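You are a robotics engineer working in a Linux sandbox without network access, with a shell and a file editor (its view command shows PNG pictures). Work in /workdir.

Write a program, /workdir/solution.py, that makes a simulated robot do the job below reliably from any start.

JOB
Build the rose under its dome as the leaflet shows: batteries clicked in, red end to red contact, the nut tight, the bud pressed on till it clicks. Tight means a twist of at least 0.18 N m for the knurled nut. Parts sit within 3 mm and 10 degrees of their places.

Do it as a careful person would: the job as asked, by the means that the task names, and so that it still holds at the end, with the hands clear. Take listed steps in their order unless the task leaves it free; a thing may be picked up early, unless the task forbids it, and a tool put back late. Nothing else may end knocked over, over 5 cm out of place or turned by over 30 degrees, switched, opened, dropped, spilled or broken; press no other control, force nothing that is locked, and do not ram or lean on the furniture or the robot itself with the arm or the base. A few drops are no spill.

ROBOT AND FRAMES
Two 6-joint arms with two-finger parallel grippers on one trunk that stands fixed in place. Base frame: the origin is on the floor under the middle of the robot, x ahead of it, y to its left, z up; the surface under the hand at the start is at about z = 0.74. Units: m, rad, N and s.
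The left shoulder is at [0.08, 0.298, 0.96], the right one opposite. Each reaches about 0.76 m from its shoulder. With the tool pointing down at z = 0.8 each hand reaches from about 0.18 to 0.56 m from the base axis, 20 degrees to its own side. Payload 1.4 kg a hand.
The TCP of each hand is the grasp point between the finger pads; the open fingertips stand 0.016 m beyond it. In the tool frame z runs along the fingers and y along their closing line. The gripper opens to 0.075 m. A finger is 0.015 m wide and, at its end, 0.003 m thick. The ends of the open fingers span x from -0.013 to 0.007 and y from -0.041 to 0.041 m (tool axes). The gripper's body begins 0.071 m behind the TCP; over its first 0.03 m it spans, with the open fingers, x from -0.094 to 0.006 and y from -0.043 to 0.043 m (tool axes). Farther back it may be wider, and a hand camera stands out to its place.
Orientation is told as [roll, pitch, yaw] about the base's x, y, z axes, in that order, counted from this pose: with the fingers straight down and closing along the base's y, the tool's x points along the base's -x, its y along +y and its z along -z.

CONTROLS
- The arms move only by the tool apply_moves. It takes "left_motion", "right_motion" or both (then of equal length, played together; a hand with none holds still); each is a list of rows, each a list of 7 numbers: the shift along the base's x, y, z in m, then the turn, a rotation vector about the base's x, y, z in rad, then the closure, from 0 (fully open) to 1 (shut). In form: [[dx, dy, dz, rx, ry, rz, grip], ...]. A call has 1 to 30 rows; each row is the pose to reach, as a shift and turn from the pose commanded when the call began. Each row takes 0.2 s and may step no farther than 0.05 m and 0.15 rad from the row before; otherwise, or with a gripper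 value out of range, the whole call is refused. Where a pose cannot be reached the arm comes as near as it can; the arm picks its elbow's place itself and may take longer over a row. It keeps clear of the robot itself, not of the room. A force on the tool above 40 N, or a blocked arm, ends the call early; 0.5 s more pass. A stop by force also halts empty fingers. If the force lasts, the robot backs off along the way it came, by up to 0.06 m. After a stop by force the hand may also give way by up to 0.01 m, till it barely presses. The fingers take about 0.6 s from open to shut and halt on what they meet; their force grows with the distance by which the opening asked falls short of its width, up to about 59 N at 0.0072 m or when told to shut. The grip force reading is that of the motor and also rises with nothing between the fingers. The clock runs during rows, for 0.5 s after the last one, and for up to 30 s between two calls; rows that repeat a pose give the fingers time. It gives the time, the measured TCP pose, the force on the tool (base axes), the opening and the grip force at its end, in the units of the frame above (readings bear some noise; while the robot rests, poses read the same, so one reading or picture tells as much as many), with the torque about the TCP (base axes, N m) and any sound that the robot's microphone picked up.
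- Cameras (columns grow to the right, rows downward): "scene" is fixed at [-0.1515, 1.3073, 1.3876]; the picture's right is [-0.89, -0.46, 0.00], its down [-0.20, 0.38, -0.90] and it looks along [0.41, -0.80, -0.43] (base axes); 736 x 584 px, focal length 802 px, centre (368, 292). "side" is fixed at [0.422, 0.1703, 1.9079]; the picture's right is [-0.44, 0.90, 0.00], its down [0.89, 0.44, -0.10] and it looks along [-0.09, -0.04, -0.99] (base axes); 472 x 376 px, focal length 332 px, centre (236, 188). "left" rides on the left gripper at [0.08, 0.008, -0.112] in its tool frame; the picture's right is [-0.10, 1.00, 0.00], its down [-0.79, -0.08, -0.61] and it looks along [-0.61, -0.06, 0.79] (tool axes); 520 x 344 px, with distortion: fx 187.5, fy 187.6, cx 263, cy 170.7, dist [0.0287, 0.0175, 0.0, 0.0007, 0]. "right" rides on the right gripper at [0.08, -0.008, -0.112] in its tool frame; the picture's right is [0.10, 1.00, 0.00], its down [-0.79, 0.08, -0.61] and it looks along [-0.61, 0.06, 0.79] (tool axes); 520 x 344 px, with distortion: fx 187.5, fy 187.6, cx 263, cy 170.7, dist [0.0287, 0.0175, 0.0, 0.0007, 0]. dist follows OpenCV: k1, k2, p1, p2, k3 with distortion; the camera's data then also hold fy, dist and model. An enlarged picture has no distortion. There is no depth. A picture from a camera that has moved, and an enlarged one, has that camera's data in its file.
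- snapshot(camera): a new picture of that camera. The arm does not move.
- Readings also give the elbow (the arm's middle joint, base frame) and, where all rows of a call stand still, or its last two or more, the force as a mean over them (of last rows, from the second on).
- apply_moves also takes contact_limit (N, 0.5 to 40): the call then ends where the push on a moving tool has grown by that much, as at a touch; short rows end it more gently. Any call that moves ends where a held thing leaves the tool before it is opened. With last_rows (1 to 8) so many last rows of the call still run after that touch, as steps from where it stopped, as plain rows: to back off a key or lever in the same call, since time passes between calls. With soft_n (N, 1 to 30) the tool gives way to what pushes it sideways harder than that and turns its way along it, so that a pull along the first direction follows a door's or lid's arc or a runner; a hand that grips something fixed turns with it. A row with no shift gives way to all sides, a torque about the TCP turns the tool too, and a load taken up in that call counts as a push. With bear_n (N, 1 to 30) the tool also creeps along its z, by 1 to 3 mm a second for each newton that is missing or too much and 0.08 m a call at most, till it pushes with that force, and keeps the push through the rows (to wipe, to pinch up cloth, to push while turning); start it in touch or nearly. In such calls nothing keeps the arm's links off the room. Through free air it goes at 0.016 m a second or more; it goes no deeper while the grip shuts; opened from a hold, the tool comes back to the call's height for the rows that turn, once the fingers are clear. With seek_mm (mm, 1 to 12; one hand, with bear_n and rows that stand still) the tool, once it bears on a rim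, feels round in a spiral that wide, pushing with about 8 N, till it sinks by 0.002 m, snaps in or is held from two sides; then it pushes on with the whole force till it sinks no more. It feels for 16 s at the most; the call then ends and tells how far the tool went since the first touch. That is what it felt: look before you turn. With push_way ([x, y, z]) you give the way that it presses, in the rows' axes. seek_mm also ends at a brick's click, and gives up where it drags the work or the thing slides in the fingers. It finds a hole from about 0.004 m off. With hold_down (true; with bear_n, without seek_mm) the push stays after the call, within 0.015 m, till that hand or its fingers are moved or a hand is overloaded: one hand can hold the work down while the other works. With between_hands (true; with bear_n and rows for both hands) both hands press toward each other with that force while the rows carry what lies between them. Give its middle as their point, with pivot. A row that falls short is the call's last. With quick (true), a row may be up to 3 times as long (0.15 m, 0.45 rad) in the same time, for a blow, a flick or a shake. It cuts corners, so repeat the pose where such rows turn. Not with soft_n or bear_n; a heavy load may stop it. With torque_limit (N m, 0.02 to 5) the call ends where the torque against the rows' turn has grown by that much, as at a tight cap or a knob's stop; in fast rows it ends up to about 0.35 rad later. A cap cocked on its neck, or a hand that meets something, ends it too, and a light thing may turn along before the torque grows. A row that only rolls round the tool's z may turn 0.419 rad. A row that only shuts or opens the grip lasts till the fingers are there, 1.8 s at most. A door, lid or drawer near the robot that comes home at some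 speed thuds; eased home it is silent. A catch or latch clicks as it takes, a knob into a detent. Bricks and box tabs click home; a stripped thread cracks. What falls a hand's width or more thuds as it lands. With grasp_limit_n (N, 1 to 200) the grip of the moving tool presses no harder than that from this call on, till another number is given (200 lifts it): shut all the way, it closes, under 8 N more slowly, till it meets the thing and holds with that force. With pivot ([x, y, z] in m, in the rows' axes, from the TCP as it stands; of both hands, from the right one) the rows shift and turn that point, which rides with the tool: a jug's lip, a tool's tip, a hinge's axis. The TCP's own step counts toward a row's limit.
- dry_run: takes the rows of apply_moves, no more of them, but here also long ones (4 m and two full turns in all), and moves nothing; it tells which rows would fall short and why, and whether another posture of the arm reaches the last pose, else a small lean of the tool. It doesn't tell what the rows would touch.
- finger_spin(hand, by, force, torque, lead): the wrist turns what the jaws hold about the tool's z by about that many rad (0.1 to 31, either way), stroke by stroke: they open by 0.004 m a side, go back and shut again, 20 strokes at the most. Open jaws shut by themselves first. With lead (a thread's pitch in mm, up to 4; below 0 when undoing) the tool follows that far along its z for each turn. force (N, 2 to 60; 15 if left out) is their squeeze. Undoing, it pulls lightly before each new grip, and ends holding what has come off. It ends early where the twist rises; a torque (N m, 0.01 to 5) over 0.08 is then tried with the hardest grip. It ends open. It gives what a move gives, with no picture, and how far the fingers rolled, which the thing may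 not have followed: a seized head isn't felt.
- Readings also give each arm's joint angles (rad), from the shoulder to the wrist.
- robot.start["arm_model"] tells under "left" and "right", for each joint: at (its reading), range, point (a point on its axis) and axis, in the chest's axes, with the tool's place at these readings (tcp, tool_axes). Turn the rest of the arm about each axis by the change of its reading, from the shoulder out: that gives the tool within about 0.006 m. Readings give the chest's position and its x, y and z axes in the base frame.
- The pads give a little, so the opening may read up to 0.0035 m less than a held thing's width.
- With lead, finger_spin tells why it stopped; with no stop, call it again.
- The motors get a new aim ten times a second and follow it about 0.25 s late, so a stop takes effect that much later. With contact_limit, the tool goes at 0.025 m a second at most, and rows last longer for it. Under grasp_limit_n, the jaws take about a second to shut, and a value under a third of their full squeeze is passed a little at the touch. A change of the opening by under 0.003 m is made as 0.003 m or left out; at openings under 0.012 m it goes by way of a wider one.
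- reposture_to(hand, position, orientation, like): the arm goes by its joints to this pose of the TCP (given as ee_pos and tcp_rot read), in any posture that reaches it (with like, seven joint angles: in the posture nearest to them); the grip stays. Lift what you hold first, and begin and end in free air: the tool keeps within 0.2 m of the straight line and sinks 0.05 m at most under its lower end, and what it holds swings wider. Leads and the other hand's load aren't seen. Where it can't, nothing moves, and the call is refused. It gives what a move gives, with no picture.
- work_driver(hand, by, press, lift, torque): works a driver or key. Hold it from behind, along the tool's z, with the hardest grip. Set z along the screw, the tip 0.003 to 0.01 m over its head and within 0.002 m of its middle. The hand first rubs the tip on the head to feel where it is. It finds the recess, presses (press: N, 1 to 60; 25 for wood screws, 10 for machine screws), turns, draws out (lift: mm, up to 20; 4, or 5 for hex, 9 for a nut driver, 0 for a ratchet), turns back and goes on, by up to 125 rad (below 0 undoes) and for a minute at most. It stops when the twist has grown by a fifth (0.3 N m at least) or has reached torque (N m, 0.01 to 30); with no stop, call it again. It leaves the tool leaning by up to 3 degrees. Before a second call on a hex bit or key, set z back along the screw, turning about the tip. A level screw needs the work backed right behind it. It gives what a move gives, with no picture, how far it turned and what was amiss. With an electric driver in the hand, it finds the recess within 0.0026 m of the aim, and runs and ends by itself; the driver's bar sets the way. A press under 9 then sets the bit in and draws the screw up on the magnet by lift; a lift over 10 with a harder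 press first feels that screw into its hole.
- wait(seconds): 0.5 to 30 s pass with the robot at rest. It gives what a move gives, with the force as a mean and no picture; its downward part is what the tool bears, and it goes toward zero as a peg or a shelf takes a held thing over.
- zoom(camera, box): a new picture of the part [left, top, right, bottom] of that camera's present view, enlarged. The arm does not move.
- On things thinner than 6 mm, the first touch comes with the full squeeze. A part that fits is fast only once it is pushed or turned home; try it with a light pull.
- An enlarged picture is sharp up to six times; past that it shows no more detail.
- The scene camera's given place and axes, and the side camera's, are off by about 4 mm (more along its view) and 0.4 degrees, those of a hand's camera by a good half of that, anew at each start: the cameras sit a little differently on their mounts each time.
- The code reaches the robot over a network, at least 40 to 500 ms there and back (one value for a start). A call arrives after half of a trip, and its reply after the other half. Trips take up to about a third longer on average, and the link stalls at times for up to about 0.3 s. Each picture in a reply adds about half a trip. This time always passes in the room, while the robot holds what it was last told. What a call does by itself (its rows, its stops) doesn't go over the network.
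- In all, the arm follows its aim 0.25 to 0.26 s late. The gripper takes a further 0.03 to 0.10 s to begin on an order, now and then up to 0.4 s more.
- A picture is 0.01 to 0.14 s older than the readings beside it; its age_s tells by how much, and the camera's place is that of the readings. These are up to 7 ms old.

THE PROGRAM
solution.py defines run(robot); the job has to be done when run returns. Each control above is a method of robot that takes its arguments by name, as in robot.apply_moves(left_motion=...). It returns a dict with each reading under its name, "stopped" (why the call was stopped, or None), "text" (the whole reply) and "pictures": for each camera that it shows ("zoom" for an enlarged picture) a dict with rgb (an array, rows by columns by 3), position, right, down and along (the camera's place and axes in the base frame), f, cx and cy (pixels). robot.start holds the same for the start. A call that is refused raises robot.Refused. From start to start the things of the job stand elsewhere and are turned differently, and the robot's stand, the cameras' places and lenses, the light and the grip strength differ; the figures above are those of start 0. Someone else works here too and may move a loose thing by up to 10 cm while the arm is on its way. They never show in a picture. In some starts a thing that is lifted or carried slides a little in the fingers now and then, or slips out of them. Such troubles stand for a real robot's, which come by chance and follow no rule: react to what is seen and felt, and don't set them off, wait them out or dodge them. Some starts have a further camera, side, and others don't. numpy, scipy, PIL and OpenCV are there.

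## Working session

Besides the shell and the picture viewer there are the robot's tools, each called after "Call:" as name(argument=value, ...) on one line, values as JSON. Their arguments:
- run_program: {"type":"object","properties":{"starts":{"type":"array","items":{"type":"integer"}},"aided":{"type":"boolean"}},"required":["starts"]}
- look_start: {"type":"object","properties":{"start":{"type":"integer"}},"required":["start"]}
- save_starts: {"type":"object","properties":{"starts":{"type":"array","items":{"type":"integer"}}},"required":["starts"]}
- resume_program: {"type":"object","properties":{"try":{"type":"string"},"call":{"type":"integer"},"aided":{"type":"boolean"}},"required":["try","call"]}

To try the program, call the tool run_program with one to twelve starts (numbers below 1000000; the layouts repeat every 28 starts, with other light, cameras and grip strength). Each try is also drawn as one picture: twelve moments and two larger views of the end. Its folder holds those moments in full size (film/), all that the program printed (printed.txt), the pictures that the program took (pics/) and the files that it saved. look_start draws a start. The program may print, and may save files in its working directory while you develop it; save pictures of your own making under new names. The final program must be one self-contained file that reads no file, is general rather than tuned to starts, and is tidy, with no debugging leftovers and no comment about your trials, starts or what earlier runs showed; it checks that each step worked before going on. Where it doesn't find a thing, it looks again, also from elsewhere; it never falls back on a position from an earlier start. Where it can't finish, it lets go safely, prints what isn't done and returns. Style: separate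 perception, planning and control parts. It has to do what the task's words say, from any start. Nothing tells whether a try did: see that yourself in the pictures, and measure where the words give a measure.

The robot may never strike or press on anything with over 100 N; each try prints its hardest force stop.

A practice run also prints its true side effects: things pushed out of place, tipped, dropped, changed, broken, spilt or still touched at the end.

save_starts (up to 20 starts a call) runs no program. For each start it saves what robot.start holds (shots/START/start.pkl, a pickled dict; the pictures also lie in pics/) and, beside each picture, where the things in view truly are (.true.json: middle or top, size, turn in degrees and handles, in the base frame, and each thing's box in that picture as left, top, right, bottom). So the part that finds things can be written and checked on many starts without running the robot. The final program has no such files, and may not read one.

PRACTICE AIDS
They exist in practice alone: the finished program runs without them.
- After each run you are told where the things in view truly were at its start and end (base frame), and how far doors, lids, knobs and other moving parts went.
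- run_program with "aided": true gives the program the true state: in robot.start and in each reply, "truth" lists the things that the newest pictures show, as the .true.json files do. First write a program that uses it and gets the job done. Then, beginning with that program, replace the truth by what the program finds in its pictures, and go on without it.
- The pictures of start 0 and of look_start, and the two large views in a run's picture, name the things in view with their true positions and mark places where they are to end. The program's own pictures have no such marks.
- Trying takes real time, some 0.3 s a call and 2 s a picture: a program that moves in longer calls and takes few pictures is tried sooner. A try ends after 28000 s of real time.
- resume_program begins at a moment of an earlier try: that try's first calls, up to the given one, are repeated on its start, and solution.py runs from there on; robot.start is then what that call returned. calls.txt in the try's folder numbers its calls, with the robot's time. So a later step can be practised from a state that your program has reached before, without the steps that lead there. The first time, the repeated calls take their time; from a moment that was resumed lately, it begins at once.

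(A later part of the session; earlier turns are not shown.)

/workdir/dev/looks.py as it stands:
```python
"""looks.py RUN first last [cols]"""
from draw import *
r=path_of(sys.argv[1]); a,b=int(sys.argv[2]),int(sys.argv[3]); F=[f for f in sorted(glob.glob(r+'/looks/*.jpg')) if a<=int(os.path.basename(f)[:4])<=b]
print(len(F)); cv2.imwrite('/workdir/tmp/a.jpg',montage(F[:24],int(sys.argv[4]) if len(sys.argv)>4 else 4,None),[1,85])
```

Call:
run_program(starts=[168,169,170,173,176,177,178,180])

```text
start 168: the program ran to its end; ended at 1145 s after 804 calls; force stops 0; side effects: none; picture: runs/052_start168/film.png
truly, at the start (base frame, m): dome base middle [0.435, 0.11, 0.767], turned -95.0 degrees; battery cover middle [0.331, -0.187, 0.747], turned 110.0 degrees; rose stem middle [0.445, 0.286, 0.799], turned -89.0 degrees; rose leaf middle [0.224, 0.495, 0.745], turned -115.0 degrees; rose leaf middle [0.272, 0.208, 0.745], turned 107.0 degrees; rose leaf middle [0.27, 0.378, 0.755], turned -164.0 degrees; rose calyx middle [0.313, 0.496, 0.761], turned -114.0 degrees; outer petal middle [0.62, 0.534, 0.744], turned 78.0 degrees; outer petal middle [0.391, 0.445, 0.744], turned -83.0 degrees; outer petal middle [0.612, 0.494, 0.744], turned -141.0 degrees; outer petal middle [0.291, 0.068, 0.744], turned 89.0 degrees; large petal ring middle [0.289, 0.586, 0.76], turned 100.0 degrees; small petal ring middle [0.564, 0.14, 0.757], turned -157.0 degrees; clear dome middle [0.51, -0.219, 0.831], turned -50.0 degrees; battery middle [0.546, 0.022, 0.747], turned -74.0 degrees; battery middle [0.505, -0.085, 0.747], turned 146.0 degrees
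truly, at the end (base frame, m): dome base middle [0.435, 0.11, 0.767], turned -95.0 degrees; battery cover middle [0.435, 0.11, 0.777], turned -176.0 degrees; rose stem middle [0.435, 0.11, 0.826], turned -95.0 degrees; rose leaf middle [0.413, 0.112, 0.805], turned 174.0 degrees; rose leaf middle [0.433, 0.088, 0.833], turned -95.0 degrees; rose leaf middle [0.437, 0.131, 0.819], turned 85.0 degrees; rose calyx middle [0.435, 0.109, 0.845], turned 177.0 degrees; outer petal middle [0.407, 0.11, 0.869], turned 177.0 degrees; outer petal middle [0.463, 0.108, 0.869], turned -3.0 degrees; outer petal middle [0.433, 0.081, 0.869], turned -93.0 degrees; outer petal middle [0.436, 0.137, 0.869], turned 87.0 degrees; large petal ring middle [0.435, 0.109, 0.875], turned 62.0 degrees; small petal ring middle [0.435, 0.109, 0.882], turned -151.0 degrees; clear dome middle [0.434, 0.109, 0.861], turned -50.0 degrees; battery middle [0.464, 0.107, 0.761], turned -96.0 degrees; battery middle [0.406, 0.113, 0.761], turned -95.0 degrees
bud: something is in the way of the left hand
bud: something is in the way of the left hand
The rose stands under its dome.

start 169: the program ran to its end; ended at 1164 s after 785 calls; force stops 0; side effects: none; picture: runs/052_start169/film.png
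truly, at the start (base frame, m): dome base middle [0.536, -0.24, 0.767], turned 99.0 degrees; battery cover middle [0.339, -0.417, 0.747], turned 130.0 degrees; rose stem middle [0.505, 0.059, 0.799], turned -91.0 degrees; rose leaf middle [0.559, 0.35, 0.745], turned 17.0 degrees; rose leaf middle [0.507, -0.107, 0.745], turned -84.0 degrees; rose leaf middle [0.334, 0.078, 0.757], turned -168.0 degrees; rose calyx middle [0.3, -0.045, 0.75], turned -114.0 degrees; outer petal middle [0.59, 0.303, 0.76], turned -81.0 degrees; outer petal middle [0.678, 0.138, 0.744], turned 167.0 degrees; outer petal middle [0.453, 0.265, 0.744], turned 11.0 degrees; outer petal middle [0.628, -0.08, 0.744], turned 121.0 degrees; large petal ring middle [0.595, 0.223, 0.776], turned 100.0 degrees; small petal ring middle [0.574, 0.147, 0.773], turned 111.0 degrees; clear dome middle [0.501, -0.412, 0.831], turned 179.0 degrees; battery middle [0.323, -0.185, 0.747], turned -93.0 degrees; battery middle [0.422, -0.277, 0.747], turned -79.0 degrees
truly, at the end (base frame, m): dome base middle [0.536, -0.24, 0.767], turned 99.0 degrees; battery cover middle [0.536, -0.24, 0.777], turned 154.0 degrees; rose stem middle [0.538, -0.24, 0.826], turned -81.0 degrees; rose leaf middle [0.534, -0.219, 0.833], turned 99.0 degrees; rose leaf middle [0.558, -0.236, 0.805], turned 9.0 degrees; rose leaf middle [0.541, -0.261, 0.819], turned -81.0 degrees; rose calyx middle [0.538, -0.24, 0.845], turned -171.0 degrees; outer petal middle [0.566, -0.235, 0.869], turned 9.0 degrees; outer petal middle [0.51, -0.244, 0.869], turned -171.0 degrees; outer petal middle [0.543, -0.268, 0.869], turned -81.0 degrees; outer petal middle [0.533, -0.212, 0.869], turned 99.0 degrees; large petal ring middle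 [0.538, -0.24, 0.875], turned 20.0 degrees; small petal ring middle [0.539, -0.24, 0.882], turned 98.0 degrees; clear dome middle [0.535, -0.239, 0.861], turned 171.0 degrees; battery middle [0.508, -0.245, 0.761], turned 98.0 degrees; battery middle [0.565, -0.236, 0.761], turned 99.0 degrees
large ring: the large ring is not where it was
large ring: something is in the way of the left hand
The rose stands under its dome.

start 170: the program ran to its end; ended at 1123 s after 726 calls; force stops 1, the hardest at 40 N; side effects: none; picture: runs/052_start170/film.png
truly, at the start (base frame, m): dome base middle [0.461, -0.224, 0.767], turned -85.0 degrees; battery cover middle [0.395, -0.491, 0.747], turned 11.0 degrees; rose stem middle [0.488, -0.065, 0.799], turned -90.0 degrees; rose leaf middle [0.295, 0.12, 0.75], turned -45.0 degrees; rose leaf middle [0.327, -0.245, 0.745], turned -153.0 degrees; rose leaf middle [0.297, -0.142, 0.745], turned -113.0 degrees; rose calyx middle [0.358, -0.035, 0.761], turned 80.0 degrees; outer petal middle [0.445, 0.133, 0.751], turned 3.0 degrees; outer petal middle [0.538, -0.116, 0.744], turned 6.0 degrees; outer petal middle [0.62, 0.167, 0.744], turned 25.0 degrees; outer petal middle [0.468, 0.267, 0.744], turned -143.0 degrees; large petal ring middle [0.662, 0.05, 0.76], turned -166.0 degrees; small petal ring middle [0.274, 0.204, 0.757], turned -85.0 degrees; clear dome middle [0.58, -0.509, 0.831], turned 139.0 degrees; battery middle [0.607, -0.21, 0.747], turned 106.0 degrees; battery middle [0.508, -0.344, 0.747], turned -39.0 degrees
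truly, at the end (base frame, m): dome base middle [0.46, -0.223, 0.767], turned -86.0 degrees; battery cover middle [0.46, -0.224, 0.777], turned -136.0 degrees; rose stem middle [0.461, -0.223, 0.826], turned -85.0 degrees; rose leaf middle [0.439, -0.225, 0.805], turned -176.0 degrees; rose leaf middle [0.462, -0.244, 0.833], turned -86.0 degrees; rose leaf middle [0.459, -0.201, 0.819], turned 94.0 degrees; rose calyx middle [0.461, -0.223, 0.845], turned -176.0 degrees; outer petal middle [0.433, -0.224, 0.869], turned -176.0 degrees; outer petal middle [0.489, -0.221, 0.869], turned 4.0 degrees; outer petal middle [0.464, -0.251, 0.869], turned -86.0 degrees; outer petal middle [0.459, -0.195, 0.869], turned 94.0 degrees; large petal ring middle [0.46, -0.223, 0.875], turned 150.0 degrees; small petal ring middle [0.461, -0.223, 0.882], turned 155.0 degrees; clear dome middle [0.46, -0.224, 0.861], turned 161.0 degrees; battery middle [0.431, -0.225, 0.761], turned -85.0 degrees; battery middle [0.489, -0.221, 0.761], turned -86.0 degrees
nut: the nut is not seen on its post
The rose stands under its dome.

start 173: the program ran to its end; ended at 898 s after 701 calls; force stops 0; side effects: none; picture: runs/052_start173/film.png
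truly, at the start (base frame, m): dome base middle [0.361, -0.223, 0.767], turned -74.0 degrees; battery cover middle [0.367, -0.521, 0.747], turned -89.0 degrees; rose stem middle [0.515, -0.063, 0.799], turned -94.0 degrees; rose leaf middle [0.369, 0.006, 0.757], turned 103.0 degrees; rose leaf middle [0.614, 0.23, 0.745], turned 95.0 degrees; rose leaf middle [0.339, -0.082, 0.75], turned 115.0 degrees; rose calyx middle [0.551, 0.238, 0.75], turned -117.0 degrees; outer petal middle [0.33, 0.35, 0.744], turned -82.0 degrees; outer petal middle [0.684, 0.059, 0.744], turned 76.0 degrees; outer petal middle [0.562, -0.279, 0.744], turned -144.0 degrees; outer petal middle [0.402, 0.285, 0.744], turned -82.0 degrees; large petal ring middle [0.514, 0.016, 0.776], turned -4.0 degrees; small petal ring middle [0.499, -0.151, 0.757], turned -6.0 degrees; clear dome middle [0.529, -0.481, 0.831], turned 33.0 degrees; battery middle [0.597, -0.243, 0.747], turned 92.0 degrees; battery middle [0.598, -0.319, 0.747], turned 162.0 degrees
truly, at the end (base frame, m): dome base middle [0.365, -0.225, 0.767], turned -79.0 degrees; battery cover middle [0.365, -0.226, 0.777], turned -107.0 degrees; rose stem middle [0.365, -0.226, 0.826], turned -79.0 degrees; rose leaf middle [0.361, -0.204, 0.819], turned 100.0 degrees; rose leaf middle [0.369, -0.247, 0.833], turned -80.0 degrees; rose leaf middle [0.344, -0.229, 0.805], turned -170.0 degrees; rose calyx middle [0.365, -0.226, 0.845], turned -169.0 degrees; outer petal middle [0.37, -0.253, 0.869], turned -79.0 degrees; outer petal middle [0.338, -0.231, 0.869], turned -169.0 degrees; outer petal middle [0.36, -0.198, 0.869], turned 101.0 degrees; outer petal middle [0.392, -0.22, 0.869], turned 11.0 degrees; large petal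 ring middle [0.366, -0.226, 0.875], turned 17.0 degrees; small petal ring middle [0.364, -0.226, 0.882], turned -12.0 degrees; clear dome middle [0.363, -0.226, 0.861], turned 68.0 degrees; battery middle [0.336, -0.231, 0.762], turned -80.0 degrees; battery middle [0.393, -0.22, 0.761], turned -79.0 degrees
The rose stands under its dome.

start 176: the program ran to its end; ended at 1049 s after 812 calls; force stops 0; side effects: none; picture: runs/052_start176/film.png
truly, at the start (base frame, m): dome base middle [0.475, -0.146, 0.767], turned -87.0 degrees; battery cover middle [0.392, -0.504, 0.747], turned -97.0 degrees; rose stem middle [0.488, -0.017, 0.799], turned -93.0 degrees; rose leaf middle [0.543, 0.296, 0.745], turned 110.0 degrees; rose leaf middle [0.263, 0.037, 0.749], turned -139.0 degrees; rose leaf middle [0.303, -0.143, 0.745], turned 171.0 degrees; rose calyx middle [0.409, 0.051, 0.761], turned -95.0 degrees; outer petal middle [0.446, 0.158, 0.744], turned -93.0 degrees; outer petal middle [0.373, 0.274, 0.744], turned 100.0 degrees; outer petal middle [0.579, -0.229, 0.744], turned 66.0 degrees; outer petal middle [0.603, 0.015, 0.744], turned -87.0 degrees; large petal ring middle [0.668, 0.203, 0.76], turned 8.0 degrees; small petal ring middle [0.661, 0.112, 0.757], turned -118.0 degrees; clear dome middle [0.587, -0.418, 0.831], turned 178.0 degrees; battery middle [0.548, -0.29, 0.747], turned -65.0 degrees; battery middle [0.312, -0.217, 0.747], turned 44.0 degrees
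truly, at the end (base frame, m): dome base middle [0.474, -0.147, 0.767], turned -87.0 degrees; battery cover middle [0.474, -0.146, 0.777], turned 10.0 degrees; rose stem middle [0.475, -0.147, 0.826], turned -88.0 degrees; rose leaf middle [0.474, -0.125, 0.819], turned 92.0 degrees; rose leaf middle [0.476, -0.168, 0.833], turned -88.0 degrees; rose leaf middle [0.453, -0.147, 0.805], turned -178.0 degrees; rose calyx middle [0.476, -0.147, 0.845], turned -90.0 degrees; outer petal middle [0.477, -0.119, 0.869], turned 90.0 degrees; outer petal middle [0.504, -0.147, 0.869], turned 0.0 degrees; outer petal middle [0.476, -0.175, 0.869], turned -90.0 degrees; outer petal middle [0.448, -0.148, 0.869], turned 180.0 degrees; large petal ring middle [0.476, -0.147, 0.875], turned 2.0 degrees; small petal ring middle [0.477, -0.147, 0.882], turned -132.0 degrees; clear dome middle [0.473, -0.147, 0.861], turned 145.0 degrees; battery middle [0.446, -0.148, 0.761], turned -88.0 degrees; battery middle [0.503, -0.145, 0.761], turned -87.0 degrees
The rose stands under its dome.

start 177: the program ran to its end; ended at 1220 s after 817 calls; force stops 0; side effects: none; picture: runs/052_start177/film.png
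truly, at the start (base frame, m): dome base middle [0.546, -0.33, 0.767], turned 156.0 degrees; battery cover middle [0.387, -0.632, 0.747], turned -140.0 degrees; rose stem middle [0.488, -0.165, 0.799], turned -90.0 degrees; rose leaf middle [0.281, -0.112, 0.745], turned 177.0 degrees; rose leaf middle [0.312, -0.321, 0.745], turned -17.0 degrees; rose leaf middle [0.397, -0.239, 0.745], turned -128.0 degrees; rose calyx middle [0.393, -0.023, 0.761], turned 10.0 degrees; outer petal middle [0.367, 0.151, 0.744], turned 3.0 degrees; outer petal middle [0.692, -0.053, 0.744], turned 113.0 degrees; outer petal middle [0.263, -0.228, 0.744], turned -13.0 degrees; outer petal middle [0.615, 0.047, 0.744], turned 142.0 degrees; large petal ring middle [0.309, 0.147, 0.76], turned 11.0 degrees; small petal ring middle [0.654, 0.047, 0.757], turned -29.0 degrees; clear dome middle [0.571, -0.543, 0.831], turned -8.0 degrees; battery middle [0.435, -0.474, 0.747], turned -17.0 degrees; battery middle [0.283, -0.413, 0.747], turned -137.0 degrees
truly, at the end (base frame, m): dome base middle [0.545, -0.33, 0.767], turned 156.0 degrees; battery cover middle [0.546, -0.331, 0.777], turned -48.0 degrees; rose stem middle [0.546, -0.33, 0.826], turned -114.0 degrees; rose leaf middle [0.526, -0.321, 0.833], turned 156.0 degrees; rose leaf middle [0.565, -0.339, 0.819], turned -24.0 degrees; rose leaf middle [0.555, -0.311, 0.805], turned 65.0 degrees; rose calyx middle [0.546, -0.33, 0.845], turned 65.0 degrees; outer petal middle [0.572, -0.341, 0.869], turned -25.0 degrees; outer petal middle [0.521, -0.319, 0.869], turned 155.0 degrees; outer petal middle [0.534, -0.355, 0.869], turned -115.0 degrees; outer petal middle [0.559, -0.305, 0.869], turned 65.0 degrees; large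 petal ring middle [0.547, -0.33, 0.875], turned -54.0 degrees; small petal ring middle [0.547, -0.33, 0.882], turned -39.0 degrees; clear dome middle [0.545, -0.33, 0.861], turned 15.0 degrees; battery middle [0.533, -0.357, 0.761], turned 157.0 degrees; battery middle [0.557, -0.304, 0.761], turned 154.0 degrees
back battery: the battery is not where it was
right leaf: stopped in row 4 (left hand): the arm was blocked; the commanded pose is now the measured one
The rose stands under its dome.

start 178: the program ran to its end; ended at 823 s after 415 calls; force stops 0; side effects: rs leaf2 is still touched; picture: runs/052_start178/film.png
truly, at the start (base frame, m): dome base middle [0.448, -0.207, 0.767], turned -94.0 degrees; battery cover middle [0.423, -0.562, 0.747], turned 168.0 degrees; rose stem middle [0.509, -0.072, 0.799], turned -90.0 degrees; rose leaf middle [0.387, 0.243, 0.745], turned -80.0 degrees; rose leaf middle [0.439, 0.187, 0.745], turned -73.0 degrees; rose leaf middle [0.326, 0.07, 0.752], turned -179.0 degrees; rose calyx middle [0.431, -0.075, 0.761], turned 163.0 degrees; outer petal middle [0.586, -0.209, 0.744], turned 22.0 degrees; outer petal middle [0.716, 0.114, 0.744], turned 174.0 degrees; outer petal middle [0.505, 0.197, 0.744], turned 41.0 degrees; outer petal middle [0.59, -0.09, 0.76], turned -172.0 degrees; large petal ring middle [0.632, 0.223, 0.76], turned -6.0 degrees; small petal ring middle [0.323, -0.233, 0.757], turned 179.0 degrees; clear dome middle [0.618, -0.524, 0.831], turned 17.0 degrees; battery middle [0.488, -0.342, 0.747], turned 147.0 degrees; battery middle [0.274, -0.225, 0.747], turned -90.0 degrees
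truly, at the end (base frame, m): dome base middle [0.448, -0.207, 0.767], turned -94.0 degrees; battery cover middle [0.448, -0.206, 0.777], turned -90.0 degrees; rose stem middle [0.447, -0.207, 0.826], turned -93.0 degrees; rose leaf middle [0.425, -0.208, 0.805], turned -178.0 degrees; rose leaf middle [0.252, -0.375, 1.139], turned -13.0 degrees; rose leaf middle [0.326, 0.07, 0.752], turned -179.0 degrees; rose calyx middle [0.431, -0.075, 0.761], turned 163.0 degrees; outer petal middle [0.586, -0.209, 0.744], turned 22.0 degrees; outer petal middle [0.716, 0.114, 0.744], turned 174.0 degrees; outer petal middle [0.505, 0.197, 0.744], turned 41.0 degrees; outer petal middle [0.59, -0.09, 0.76], turned -172.0 degrees; large petal ring middle [0.632, 0.223, 0.76], turned -6.0 degrees; small petal ring middle [0.323, -0.233, 0.757], turned 179.0 degrees; clear dome middle [0.618, -0.524, 0.831], turned 17.0 degrees; battery middle [0.419, -0.205, 0.761], turned -94.0 degrees; battery middle [0.477, -0.209, 0.761], turned -94.0 degrees
left leaf: no hand can seat the left leaf
left leaf: no hand can seat the left leaf
left leaf: no hand can seat the left leaf
left leaf: no hand can seat the left leaf
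left leaf: no hand can seat the left leaf
left leaf: no hand can seat the left leaf
left leaf: no hand can seat the left leaf
left leaf: no hand can seat the left leaf
left leaf: no hand can seat the left leaf
left leaf: no hand can seat the left leaf
left leaf: no hand can seat the left leaf
left leaf: no hand can seat the left leaf
left leaf: no hand can seat the left leaf
left leaf: no hand can seat the left leaf
left leaf: no hand can seat the left leaf
left leaf: no hand can seat the left leaf
left leaf: no hand can seat the left leaf
left leaf: no hand can seat the left leaf
left leaf: no hand can seat the left leaf
left leaf: no hand can seat the left leaf
Not done: left leaf, right leaf, calyx, right petal, back petal, left petal, front petal, large ring, small ring, bud, dome

start 180: the program ran to its end; ended at 1158 s after 817 calls; force stops 0; side effects: none; picture: runs/052_start180/film.png
truly, at the start (base frame, m): dome base middle [0.518, -0.293, 0.767], turned 9.0 degrees; battery cover middle [0.389, -0.632, 0.747], turned 109.0 degrees; rose stem middle [0.488, -0.165, 0.799], turned -90.0 degrees; rose leaf middle [0.351, 0.061, 0.762], turned 155.0 degrees; rose leaf middle [0.35, -0.032, 0.757], turned -137.0 degrees; rose leaf middle [0.307, -0.117, 0.75], turned -5.0 degrees; rose calyx middle [0.36, -0.21, 0.75], turned -149.0 degrees; outer petal middle [0.444, 0.011, 0.751], turned 12.0 degrees; outer petal middle [0.606, 0.042, 0.744], turned 28.0 degrees; outer petal middle [0.635, 0.141, 0.744], turned 149.0 degrees; outer petal middle [0.67, 0.009, 0.744], turned -114.0 degrees; large petal ring middle [0.342, 0.128, 0.76], turned 178.0 degrees; small petal ring middle [0.301, -0.264, 0.757], turned -123.0 degrees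; clear dome middle [0.494, -0.469, 0.831], turned 9.0 degrees; battery middle [0.367, -0.329, 0.747], turned -70.0 degrees; battery middle [0.345, -0.409, 0.747], turned 10.0 degrees
truly, at the end (base frame, m): dome base middle [0.518, -0.294, 0.767], turned 8.0 degrees; battery cover middle [0.518, -0.293, 0.777], turned 13.0 degrees; rose stem middle [0.519, -0.293, 0.826], turned -81.0 degrees; rose leaf middle [0.497, -0.297, 0.819], turned -170.0 degrees; rose leaf middle [0.521, -0.315, 0.805], turned -81.0 degrees; rose leaf middle [0.54, -0.29, 0.833], turned 9.0 degrees; rose calyx middle [0.519, -0.293, 0.845], turned 100.0 degrees; outer petal middle [0.523, -0.321, 0.869], turned -80.0 degrees; outer petal middle [0.514, -0.266, 0.869], turned 100.0 degrees; outer petal middle [0.547, -0.29, 0.869], turned 10.0 degrees; outer petal middle [0.491, -0.298, 0.869], turned -170.0 degrees; large petal ring middle [0.519, -0.293, 0.875], turned 52.0 degrees; small petal ring middle [0.519, -0.294, 0.882], turned 176.0 degrees; clear dome middle [0.517, -0.294, 0.861], turned 67.0 degrees; battery middle [0.514, -0.265, 0.761], turned 8.0 degrees; battery middle [0.522, -0.322, 0.761], turned 9.0 degrees
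right leaf: right hand out of reach, approached as far as the arm can: row 5 (row 5: the arm would meet the robot's body; short by 0.005 m and 0.0 rad)
right leaf: right hand out of reach, approached as far as the arm can: row 5 (row 5: the arm would meet the robot's body; short by 0.005 m and 0.0 rad)
left petal: the fingers missed the petal
left petal: the petal is not where it was
The rose stands under its dome.
```

```bash
cd /workdir && awk '/===== stem/,0' runs/052_start178/notes.txt | cut -c1-170 | head -50; ls runs/052_start178/*.pkl; grep -B14 -A8 "TROUBLE" runs/052_start170/notes.txt | cut -c1-170
```

```text
[315] ===== stem t=375
[316] PLAN front leaf right 1.9 51.0 w 14.0 None
[320] before pick leaf 0.89 d[-0.7 -1.1 -0.1 1deg] ri/sc
[321] at grasp [-0.7 -0.6 0.3] elbow 0.97
[322] shut 12.6 50.8
[325] hold leaf 0.80 d[-0.3 0.1 0.0 1deg] ri/sc
[325] seat 0.8 31.3 0.0
[329] aim leaf 0.82 d[0.2 -0.1 -0.5 0deg] stem 0.92 d[0.1 -0.1 -0.2 0deg] all 0.89 ri/sc
[329] hover [-1. 1. 95.5]
[331] lowered [0. 0. 0.] [-0.4 -1. 90.7] [-0.5 -0.2 74.6] 88.0
[332] down [ 0.7 1. -0.1] 0.0
[336] raw [-0. -2. -0.3]
[336] CHECK leaf 0.87 d[-0.0 -2.0 -0.3 5deg] stem 0.87 d[0.4 -1.0 -0.0 1deg] [-0. -2. -0.3] 5 ri/sc
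[336] ===== front leaf t=408
[337] PLAN left leaf left 4.6 25.2 w 14.0 None
[340] before pick leaf 0.84 d[-1.4 -0.3 -0.1 0deg] le/sc
[341] at grasp [-0.1 1.4 0.6] elbow 1.37
[342] shut 12.9 51.5
[345] hold leaf 0.81 d[-0.5 -0.3 -2.0 1deg] le/sc
[350] before handover leaf 0.86 d[0.1 0.1 -0.0 1deg] ri/sc/le
[351] at grasp [0.5 0.1 1.5] elbow 1.38
[352] shut 6.7 51.5
[356] hold leaf 0.83 d[-1.8 -0.2 0.7 2deg] ri/le
[356] TROUBLE no hand can seat the left leaf
[358] hold leaf 0.84 d[0.1 -0.0 -0.3 1deg] ri/le
[359] TROUBLE no hand can seat the left leaf
[361] hold leaf 0.83 d[-0.0 -0.0 0.1 1deg] ri/le
[362] TROUBLE no hand can seat the left leaf
[364] hold leaf 0.83 d[0.1 -0.0 -0.3 1deg] ri/le
[365] TROUBLE no hand can seat the left leaf
[367] hold leaf 0.82 d[0.0 -0.1 -0.0 0deg] ri/le
[368] TROUBLE no hand can seat the left leaf
[370] hold leaf 0.82 d[-0.1 0.0 0.1 0deg] ri/le
[371] TROUBLE no hand can seat the left leaf
[373] hold leaf 0.74 d[0.2 0.0 -0.3 1deg] ri/le
[374] TROUBLE no hand can seat the left leaf
[376] hold leaf 0.80 d[-0.1 -0.0 0.1 0deg] ri/le
[377] TROUBLE no hand can seat the left leaf
[379] hold leaf 0.82 d[-0.2 -0.0 1.8 12deg] ri/le
[380] TROUBLE no hand can seat the left leaf
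[382] hold leaf 0.70 d[1.5 -0.4 -1.9 12deg] ri/le
[383] TROUBLE no hand can seat the left leaf
[385] hold leaf 0.69 d[0.2 0.0 -0.1 0deg] ri/le
[386] TROUBLE no hand can seat the left leaf
[388] hold leaf 0.69 d[-0.0 0.0 0.0 0deg] ri/le
[389] TROUBLE no hand can seat the left leaf
[391] hold leaf 0.67 d[0.1 0.0 -0.2 0deg] ri/le
[392] TROUBLE no hand can seat the left leaf
[394] hold leaf 0.68 d[0.1 -0.1 -0.5 0deg] ri/le
[395] TROUBLE no hand can seat the left leaf
runs/052_start178/ck_0099_start.pkl
runs/052_start178/ck_0121_backbattery.pkl
runs/052_start178/ck_0153_frontbattery.pkl
runs/052_start178/ck_0181_cover.pkl
runs/052_start178/ck_0292_nut.pkl
runs/052_start178/ck_0315_stem.pkl
runs/052_start178/ck_0336_frontleaf.pkl
runs/052_start178/replies.pkl
[240] turned 65 twist 0.01 [ 0.7 -0.3 -0.4] 29.6
[241] turned 80 twist -0.00 [ 0.4 -0.2 -0.7] 29.6
[242] turned 95 twist -0.02 [ 0.3 -1.2 -0.6] 29.6
[243] turned 110 twist -0.00 [ 0. -1.1 -0.9] 29.6
[244] turned 125 twist -0.01 [ 0. -1.5 -0.9] 29.6
[245] turned 140 twist 0.03 [-0.3 -1.3 -0.8] 29.6
[246] turned 155 twist -0.01 [-0.5 -2.1 -0.7] 29.6
[247] turned 170 twist -0.01 [-0.6 -2.1 -0.9] 29.6
[248] turned 185 twist 0.03 [-0.8 -2.3 -1.2] 29.6
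[249] turned 200 twist -0.00 [-0.5 -2.2 -1.2] 29.6
[250] turned 215 twist 0.02 [-1. -1.7 -1.1] 29.6
[251] turned 230 twist -0.01 [-1.4 -0.6 -1.4] 29.6
[257] slid? [0. 0. 0.] 0.44 0.76 [-0.1 0.8 0. ]
[257] nut nut 0.32 d[-0.7 -0.4 -3.2 2deg] base 0.56 d[-1.1 0.2 -0.1 5deg] [-2.5 -1.6 41.2] ri/le
[257] TROUBLE the nut is not seen on its post
[258] regain right [0.4 -1.7 0.3 0deg] True
[262] raw [0.2 0.1 1.8]
[262] CHECK nut 0.83 d[0.2 0.1 -4.2 0deg] base 0.78 d[-1.5 1.1 -0.0 2deg] [0.2 0.1 0. ] 0 le/ri/sc
[262] stroke right 230.0 6.0
[265] slid? [0. 0. 0.] 0.51 0.74 [ 0.6 -0.8 0.1]
[265] nut nut 0.54 d[0.1 -0.0 0.8 1deg] base 0.45 d[-0.0 -1.0 -0.1 1deg] [ 0.3 0. 47.2] ri/le
[265] hole 0.02 0.88 0.39
[265] spin -0
```

```bash
cd /workdir && sed -n 75,212p src/grasps.py; cat dev/harness.py | head -120
```

```text
                  0.15 * rank, **options)
            for (rank, (height, depth)), tilt, yaw in itertools.product(enumerate(spots), tilts, yaws)]


def tab_pinches():
    """A petal is light and swivels into line when its tab is pinched askew."""
    grasps = []
    for straight in across_axis(PETAL, 4, [(-6, 4), (-6, 2.2)], range(-180, 180, 15), (0, 180)):
        for twist, roll in itertools.product(range(-30, 31, 15), (-18, 0, 18)):
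            askew = at(z=13) @ at(yaw=twist, roll=roll) @ at(z=-13)
            grasps.append(Grasp(PETAL, straight.pose @ askew, 4 * MM, straight.cost + (twist / 35) ** 2 + (roll / 25) ** 2,
                                straight.pose, (8, 5.5, 3.5), places=False))
    return grasps


def edge_pinches():
    """Across a petal's whole width."""
    edge = petal_wall(0.7, 1.0)
    straight = [Grasp(PETAL, at(edge[0], 0, edge[2]) @ at(yaw=yaw, pitch=tilt) @ pinch((0, 0, 0), Y_AXIS, -UP, depth),
                      44 * MM, 1.2 + 0.2 * (depth < 4), places=False)
                for yaw in (0, 180) for tilt in range(-180, 180, 15) for depth in (5, 2.5)]
    return straight


def wall_pinches():
    grasps = []
    for up, across, slant, side in itertools.product((0.75, 0.86), (0, -0.35, 0.35, -0.65, 0.65), range(-80, 81, 20), (1, -1)):
        centre, higher, beside = petal_wall(np.array([0, 0.01, 0]) + up, np.array([0, 0, 0.01]) + across)
        normal = unit(np.cross(beside - centre, higher - centre))
        approach = rotation(normal * slant * DEG) @ (np.cross(normal, np.cross(normal, UP)))
        tool, width = squared_up(PETAL, pinch(centre, side * normal, approach, 4))
        if width < 4.5 * MM:
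            grasps.append(Grasp(PETAL, tool, width + 0.5 * MM, 100 * width + 0.3 * (slant / 80) ** 2, gaps=(6, 4), passes=True))
    return grasps


def blade_pinches():
    slope = at(35, 0, 20, pitch=-10)
    pinches = [squared_up(LEAF, slope @ at(yaw=yaw) @ pinch((0, 0, 0), side * UP, -X_AXIS, 3))
               for yaw in range(-100, 101, 20) for side in (1, -1)]
    return [Grasp(LEAF, tool, width + 0.5 * MM, 0.5 + 100 * width, passes=True) for tool, width in pinches]


def cone_pinches():
    """The top of a bud is all that stands out when it leans in the flower."""
    return [Grasp(BUD, at(z=31, pitch=tilt) @ at(roll=roll) @ pinch((0, 0, 0), Y_AXIS, -UP, depth), (11 + depth) * MM,
                  10 - 0.3 * depth, gaps=(6, 4), places=False)
            for depth in (6, 4.5, 3) for tilt in range(-45, 46, 15) for roll in (-8, 0, 8)]


def presses(kind):
    """Holds for pressing a part home, counted from its top: the bud is pinched, else the shut fingertips are set on it."""
    if kind is BUD:
        return across_axis(kind, 17, [(-8.3, 3), (-7.3, 3)], range(-75, 76, 5))
    return [Grasp(kind, at(pitch=tilt) @ pinch((0, 0, 0), Y_AXIS, -UP, 0) @ at(np.clip(tilt / 8, -4, 4)), 0.0)
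            for tilt in range(-70, 71, 10)]


@lru_cache
def grasps_of(kind):
    every, upper = range(-180, 180, 15), range(-120, 121, 12)
    sideways = [tilt * side for tilt in range(30, 151, 12) for side in (1, -1)]
    return {
        BATTERY: lambda: across_axis(kind, 14, [(0, 4.5), (0, 3.2), (0, 2)], sideways),
        COVER: lambda: across_axis(kind, 32, [(10.5, 5), (12, 5), (14, 5)], range(-60, 61, 10)),
        NUT: lambda: across_axis(kind, 31, [(6.5, 5), (8, 5), (9.5, 5), (10, 4)], every, (0, 90)),
        STEM: lambda: (across_axis(kind, 6, [(70, 9), (90, 8), (70, 3)], upper, passes=True)
                       + across_axis(kind, 6, [(70, 9), (70, 3), (70, 1.5), (45, 1.5), (70, 0), (45, 0)], sideways)),
        LEAF: lambda: blade_pinches() + across_axis(kind, 14, [(7, 4.5), (10, 4.5), (12.5, 4)], every,
                                                    [yaw + side for yaw in range(-45, 46, 15) for side in (0, 180)]),
        CALYX: lambda: across_axis(kind, 39, [(14, 6), (17, 5)], every, range(0, 90, 15)),
        PETAL: lambda: tab_pinches() + edge_pinches() + wall_pinches(),
        LARGE_RING: lambda: across_axis(kind, 53, [(33, 5.5), (34.5, 4)], upper, gaps=(7, 4.5)),
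        SMALL_RING: lambda: across_axis(kind, 36, [(29.5, 4)], upper, gaps=(7, 4.5)),
        BUD: lambda: (across_axis(kind, 17, [(25.5, 4), (26.5, 4)], upper, passes=True) + cone_pinches()
                      + across_axis(kind, 15.5, [(10, 4), (8, 4), (7, 2.5)], sideways, places=False)),
        DOME: lambda: across_axis(kind, 23.6, [(175, 9)], range(-90, 91, 10), gaps=(10, 7)),
    }[kind]()


# ----------------------------------------------------------------------------
# Makeshift holds on a part that lies badly, for the attitudes that the arm can take there.
# ----------------------------------------------------------------------------
CELL = 1.25 * MM
DISCS = [cv2.getStructuringElement(cv2.MORPH_ELLIPSE, (size, size)) for size in (5, 7, 9)]
PAD = np.uint8(on_pad(*np.meshgrid(np.arange(-21, 5) * CELL, np.arange(-18, 1) * CELL)))


def tips_drop(matrix, width):
    """How far the lowest corner of the fingers' ends lies under the point between them."""
    return 5.3 * MM * abs(matrix[2, 0]) + (width / 2 + 2.4 * MM) * abs(matrix[2, 1])


def snatches(kind, part, matrices):
    """Pinches at the places where the width between the fingers changes least with an error in their place."""
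    middle, grasps = apply(part, kind.mesh.middle), []
    points = apply(part, kind.mesh.scatter(max(1.1 * MM, kind.mesh.radius / 35))[0]) - middle
    half = int(kind.mesh.radius / CELL) + 10
    across, along = np.meshgrid(*[np.arange(-half, half + 1) * CELL] * 2)
    for matrix in matrices:
        local = points @ matrix
        cells = tuple(np.round(local[:, [2, 0]].T / CELL).astype(int) + half)
        sides = np.full((2, *across.shape), -1, np.float32)
        for side, way in zip(sides, (1, -1)):
            np.maximum.at(side, cells, np.float32(way * local[:, 1]))
            side[:] = cv2.dilate(side, PAD, anchor=(21, 18))
        width, tips = sides.sum(0), np.stack([across, (sides[0] - sides[1]) / 2, along], -1)
        near_loss, *far_losses = (np.minimum(width - cv2.erode(width, disc), 6 * MM) for disc in DISCS)
        cost = (0.4 * near_loss + 0.15 * sum(far_losses)) / MM + 12 * np.hypot(across, along)
        lowest_corner = tips @ matrix[2] - tips_drop(matrix, width + 6 * MM)
        cost[(width < 0) | (width > 0.062) | (near_loss > 1.6 * MM) | (lowest_corner < points[:, 2].min() + 1.2 * MM)] = np.inf
        for _ in range(4):
            cell = np.unravel_index(cost.argmin(), cost.shape)
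            pinched = local[on_pad(*(local - tips[cell] - (0, 0, CELL / 2))[:, [0, 2]].T)]
            if cost[cell] == np.inf or not len(pinched):
                break
            touches = [pinched[way * pinched[:, 1] > (way * pinched[:, 1]).max() - 0.5 * MM].mean(0) for way in (1, -1)]
            slant = (np.linalg.norm((touches[0] - touches[1])[[0, 2]]) - 2 * MM) / (width[cell] + 4 * MM)
            if slant < 0.55:
                tool = pose(middle + matrix @ (tips[cell] - TIP), matrix)
                grasps.append(Grasp(kind, inverse(part) @ tool, max(float(width[cell]), 2 * MM),
                                    cost[cell] + 5 * max(0, slant) ** 2, places=False))
            cost[np.hypot(across - across[cell], along - along[cell]) < 7 * MM] = np.inf
    return grasps


def holds_down(kind, part, matrices):
    """The shut fingertips set on the open places of a flat part."""
    points, faces = kind.mesh.scatter(4 * MM)
    points, grasps = apply(part, points[kind.mesh.normals[faces] @ part[2, :3] > 0]), []
    outline = cv2.convexHull(np.float32(points[:, :2]))
    depths = np.array([cv2.pointPolygonTest(outline, np.float32(point[:2]), True) for point in points])
    spots = np.flatnonzero(depths > 7 * MM)
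    for matrix, spot in itertools.islice(zip(itertools.cycle(matrices), itertools.cycle(spots)), 1000):
        tool = inverse(part) @ pose(points[spot] + (tips_drop(matrix, 0) + MM) * UP - matrix @ TIP, matrix)
        if own_surface(kind).room(moved(shifted(tool, 3 * MM * part[2, :3]), hand_balls(0.0))) > 0.5 * MM:
            grasps.append(Grasp(kind, tool, 0.0, 100 * (depths.max() - depths[spot]), gaps=(0,)))
    return grasps
"""dev: record and replay"""
import sys; sys.path.insert(0,'/workdir/src')
import pickle,time,os,glob,cv2,traceback
import numpy as np
np.set_printoptions(precision=4,suppress=True,linewidth=200)
import copyreg,shapes,colours
copyreg.pickle(shapes.Kind,lambda k:k.name.upper().replace(' ','_'))
copyreg.pickle(colours.Palette,lambda p:(colours.Palette,(p.tint,)))
def strip(r): return {k:({c:{a:b for a,b in p.items() if a!='rgb'} for c,p in v.items()} if k=='pictures' else v) for k,v in r.items()}
class Recorder:
    def __init__(s,robot,first=0):
        s.r=robot; s.start=robot.start; s.Refused=robot.Refused; s.n=first; s.t=0; s.f=open('replies.pkl','wb'); pickle.dump((first,'start',{},strip(robot.start)),s.f)
    def __getattr__(s,name):
        if name.startswith('__'): raise AttributeError(name)
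        def call(**kw):
            try: r=getattr(s.r,name)(**kw)
            except s.Refused as e:
                s.n+=1; pickle.dump((s.n,name,kw,{'refused':str(e)}),s.f); s.f.flush(); raise
            s.n+=1; s.t=r.get('t',s.t); pickle.dump((s.n,name,kw,strip(r)),s.f); s.f.flush(); return r
        return call
def records(run):
    out=[]
    with open(f'{run}/replies.pkl','rb') as f:
        while True:
            try: out.append(pickle.load(f))
            except EOFError: return out
def path_of(run): return run if run.startswith('/') else sorted(glob.glob(f'/workdir/runs/{run}*'))[-1]
def picture_files(run,log):
    calls=[n for n,name,kw,r in log[1:] if r.get('pictures')]
    files=sorted((f for f in glob.glob(run+'/pics/*.png') if not os.path.basename(f).startswith('000_')),key=lambda f:int(os.path.basename(f).split('_')[0]))
    if len(files)!=len(calls): print('pictures',len(files),'calls',len(calls))
    return dict(zip(calls[::-1],files[::-1]))
class End(BaseException): pass
class Replay:
    class Refused(Exception): pass
    def __init__(s,run,after=None):
        s.t=0; s.run=path_of(run); s.log=records(s.run); s.files=picture_files(s.run,s.log); s.i=0 if after is None else after-s.log[0][0]; s.n=s.log[s.i][0]; s.start=s.full(s.log[s.i]); s.base=s.log[0][0]
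    def full(s,rec):
        n,name,kw,r=rec
        for c,p in (r.get('pictures') or {}).items():
            f=s.files.get(n,f'{s.run}/pics/000_{c}.png')
            if os.path.exists(f): r={**r,'pictures':{**r['pictures'],c:{**p,'rgb':cv2.imread(f)[:,:,::-1].copy()}}}
        return r
    def __getattr__(s,name):
        if name.startswith('__'): raise AttributeError(name)
        def call(**kw):
            s.i+=1
            if s.i>=len(s.log): raise End('end of record')
            rec=s.log[s.i]; s.n=rec[0]
            if rec[1]!=name or rec[2].get('camera')!=kw.get('camera'): raise End(f'call {rec[0]}: recorded {rec[1]} {rec[2].get("camera")}, asked {name} {kw.get("camera")}')
            if 'refused' in rec[3]: raise s.Refused(rec[3]['refused'])
            return s.full(rec)
        return call
```

```bash
cd /workdir/dev && python3 looks.py 052_start178 345 358 3; cat devjob.py
```

```text
9
"""dev: notes with overlays, checkpoints"""
from draw import *
import job
from job import *
STATE={'rig':None,'n':0,'dir':'.'}
os.makedirs('looks',exist_ok=True) if os.getcwd().startswith('/workdir/runs') else None
def fmt(x):
    if isinstance(x,np.ndarray) and x.shape==(6,): return dfmt(x)
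    if isinstance(x,np.ndarray): return str((x*1e3).round(1))
    if isinstance(x,(float,np.floating)): return '%.1f'%(x*1e3) if abs(x)<.3 else '%.1f'%x
    return str(x)
def dfmt(d): return '[%.1f %.1f %.1f %.0fdeg]'%(*d[:3]*1e3,np.linalg.norm(d[3:])/DEG)
def show(look,title):
    ims=[]
    for v in {s[0]:0 for s in look.fit.sightings}:
        out=[o for o in look.fit.outlines if o.view is v]; k=480/v.size[0]
        im=cv2.resize(v.rgb[:,:,::-1],None,fx=k,fy=k,interpolation=cv2.INTER_AREA); im=(255*(im/255.)**0.7).astype(np.uint8)
        for o in out:
            for p,m in zip(v.pixels(apply(o.placement(),o.points))[::2],o.matched[::2]): cv2.circle(im,tuple(np.round(((p+.5)*k-.5)*8).astype(int)),5,(255,255,0) if m>.5 else (255,0,255),-1,cv2.LINE_AA,3)
        im=np.ascontiguousarray(im[::-1,::-1] if v.camera in HANDS else im[30:-30]); cv2.putText(im,title,(3,14),0,.45,(0,0,0),3); cv2.putText(im,title,(3,14),0,.45,(255,255,255),1); ims.append(im)
    for i,im in enumerate(ims): cv2.imwrite(f"{STATE['dir']}/looks/{STATE['rig'].robot.n:04d}_{STATE['n']:03d}_{i}.jpg",im)
    STATE['n']+=1
def note(*words):
    rig=STATE['rig']; out=[]; look=None
    if rig is None: return
    for w in words:
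        if isinstance(w,Look): look=w
        elif isinstance(w,Thing) and look: L=look.links[w]; out.append(f'{w.kind.name} {look.agreement(w):.2f} d{dfmt(difference(L.pose@pose(w.kind.mesh.middle),L.expected@pose(w.kind.mesh.middle)))}')
        else: out.append(fmt(w))
    if look: out.append('/'.join(v.camera[:2] for v in {s[0]:0 for s in look.fit.sightings}))
    if look: show(look,f'{rig.robot.n} '+' '.join(o.split(' d[')[0] for o in out))
    line=f"[{rig.robot.n}] "+' '.join(out)
    with open(STATE['dir']+'/notes.txt','a') as f: f.write(' '.join(line.split())+'\n')
def save(obj,rig,name):
    robot=rig.robot; rig.robot=None; pickle.dump(obj,open(f"{STATE['dir']}/ck_{robot.n:04d}_{name}.pkl",'wb')); rig.robot=robot
def checkpoint(J,step):
    note('=====',step.name,'t=%.0f'%getattr(J.rig.robot,'t',0)); save(J,J.rig,step.name.replace(' ',''))
import bench as B
Rig.clicked=False; Rig.time=0.
B.print=lambda *a:note(*[str(x) for x in a]) if STATE['rig'] else None
for m in list(sys.modules.values()):
    if '/workdir/src' in str(getattr(m,'__file__','')): m.note=note; m.checkpoint=checkpoint
def restore(run,call): return pickle.load(open(glob.glob(f'{path_of(run)}/ck_{call:04d}_*')[0],'rb'))
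def begin(robot):
    J=Job(Recorder(robot)); STATE['rig']=J.rig; save(J,J.rig,'start'); return J
def resume(robot,run,call):
    J=restore(run,call); J.rig.robot=Recorder(robot,call); STATE['rig']=J.rig; return J
def offline():
    os.makedirs('/workdir/tmp/off/looks',exist_ok=True); STATE['dir']='/workdir/tmp/off'; open('/workdir/tmp/off/notes.txt','w')
    for f in glob.glob('/workdir/tmp/off/looks/*')+glob.glob('/workdir/tmp/off/ck*'): os.remove(f)
def again(run,call):
    """offline: the state at a checkpoint, with the recorded replies to come"""
    J=restore(run,call); J.rig.robot=Replay(run,call); STATE['rig']=J.rig; offline(); return J
def lenient():
    """replay that passes over reposture calls which were not recorded, and skips recorded ones"""
    def regain(s,hand):
        r=s.robot
        if r.i+1<len(r.log) and r.log[r.i+1][1]=='reposture_to': s.call('reposture_to'); s.read([hand])
        s.arms[hand].command_known=True
    Rig.regain=regain
def ck(run,name): return int(sorted(glob.glob(path_of(run)+f'/ck_*{name}*'))[0].split('ck_')[1][:4])
def inject(J,kinds,seed=0,late=False):
    """lets the part of each of these kinds fall once, somewhere on its way to the seat"""
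    rng=np.random.default_rng(seed); kinds=list(kinds); plain=Rig.follow
    def follow(s,paths,speed=1.0,opening=None):
        hand=next(iter(paths)); load=J.hands.load(hand); arm=s.arms[hand]
        if load and load.kind in kinds and speed==1.0 and len(paths)==1:
            rows=arm.commands(arm.paced(paths[hand],speed))
            if len(rows)>=8:
                kinds.remove(load.kind); k=min(int(len(rows)*rng.uniform(.7 if late else .05,.95)),len(rows)-3); w=arm.width
                if k>24: s.play({hand:rows[:k-10]}); rows=rows[k-10:]; k=10
                rows=arm.within_limits(rows[:k+3]); R=[[*map(float,difference(r,arm.command)),1.0 if i<len(rows)-3 else float(max(0,1-(w+.02)/FULL_OPENING))] for i,r in enumerate(rows)]
                s.call('apply_moves',**{hand+'_motion':R}); arm.command=rows[-1]; s.read([hand]); s.shut(hand)
                note('DROP',load.kind.name,load.middle,s.reply.get('heard')); print('drop',load.kind.name,load.middle.round(3))
                raise Trouble('dropped')
        plain(s,paths,speed,opening)
    Rig.follow=follow
def persist(J):
    """goes on after a step has been given up"""
    while J.steps_left():
        J.run()
        if J.steps_left():
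            step=J.next_step()
            if step.kind in (STEM,CALYX,LEAF): break
            J.done.add(step.name)
def tip_bud(J,seed):
    """the first press on the bud pushes it aside instead"""
    import fitter
    plain=fitter.snap; left=[1]
    def snap(rig,hand,goal,most):
        if left and J.next_step().kind is BUD:
            if most<=MOST_GIVE: return
            left.pop(); a=seed*2.4; arm=rig.arms[hand]; rig.open_to(hand,.019)
            rig.glide(hand,shifted(arm.pose,[.009*np.cos(a),.009*np.sin(a),0]),speed=.1); note('TIPPED'); print('tipped the bud'); return
        plain(rig,hand,goal,most)
    fitter.snap=snap
def start_number(): return int(os.getcwd().split('start')[-1])
```

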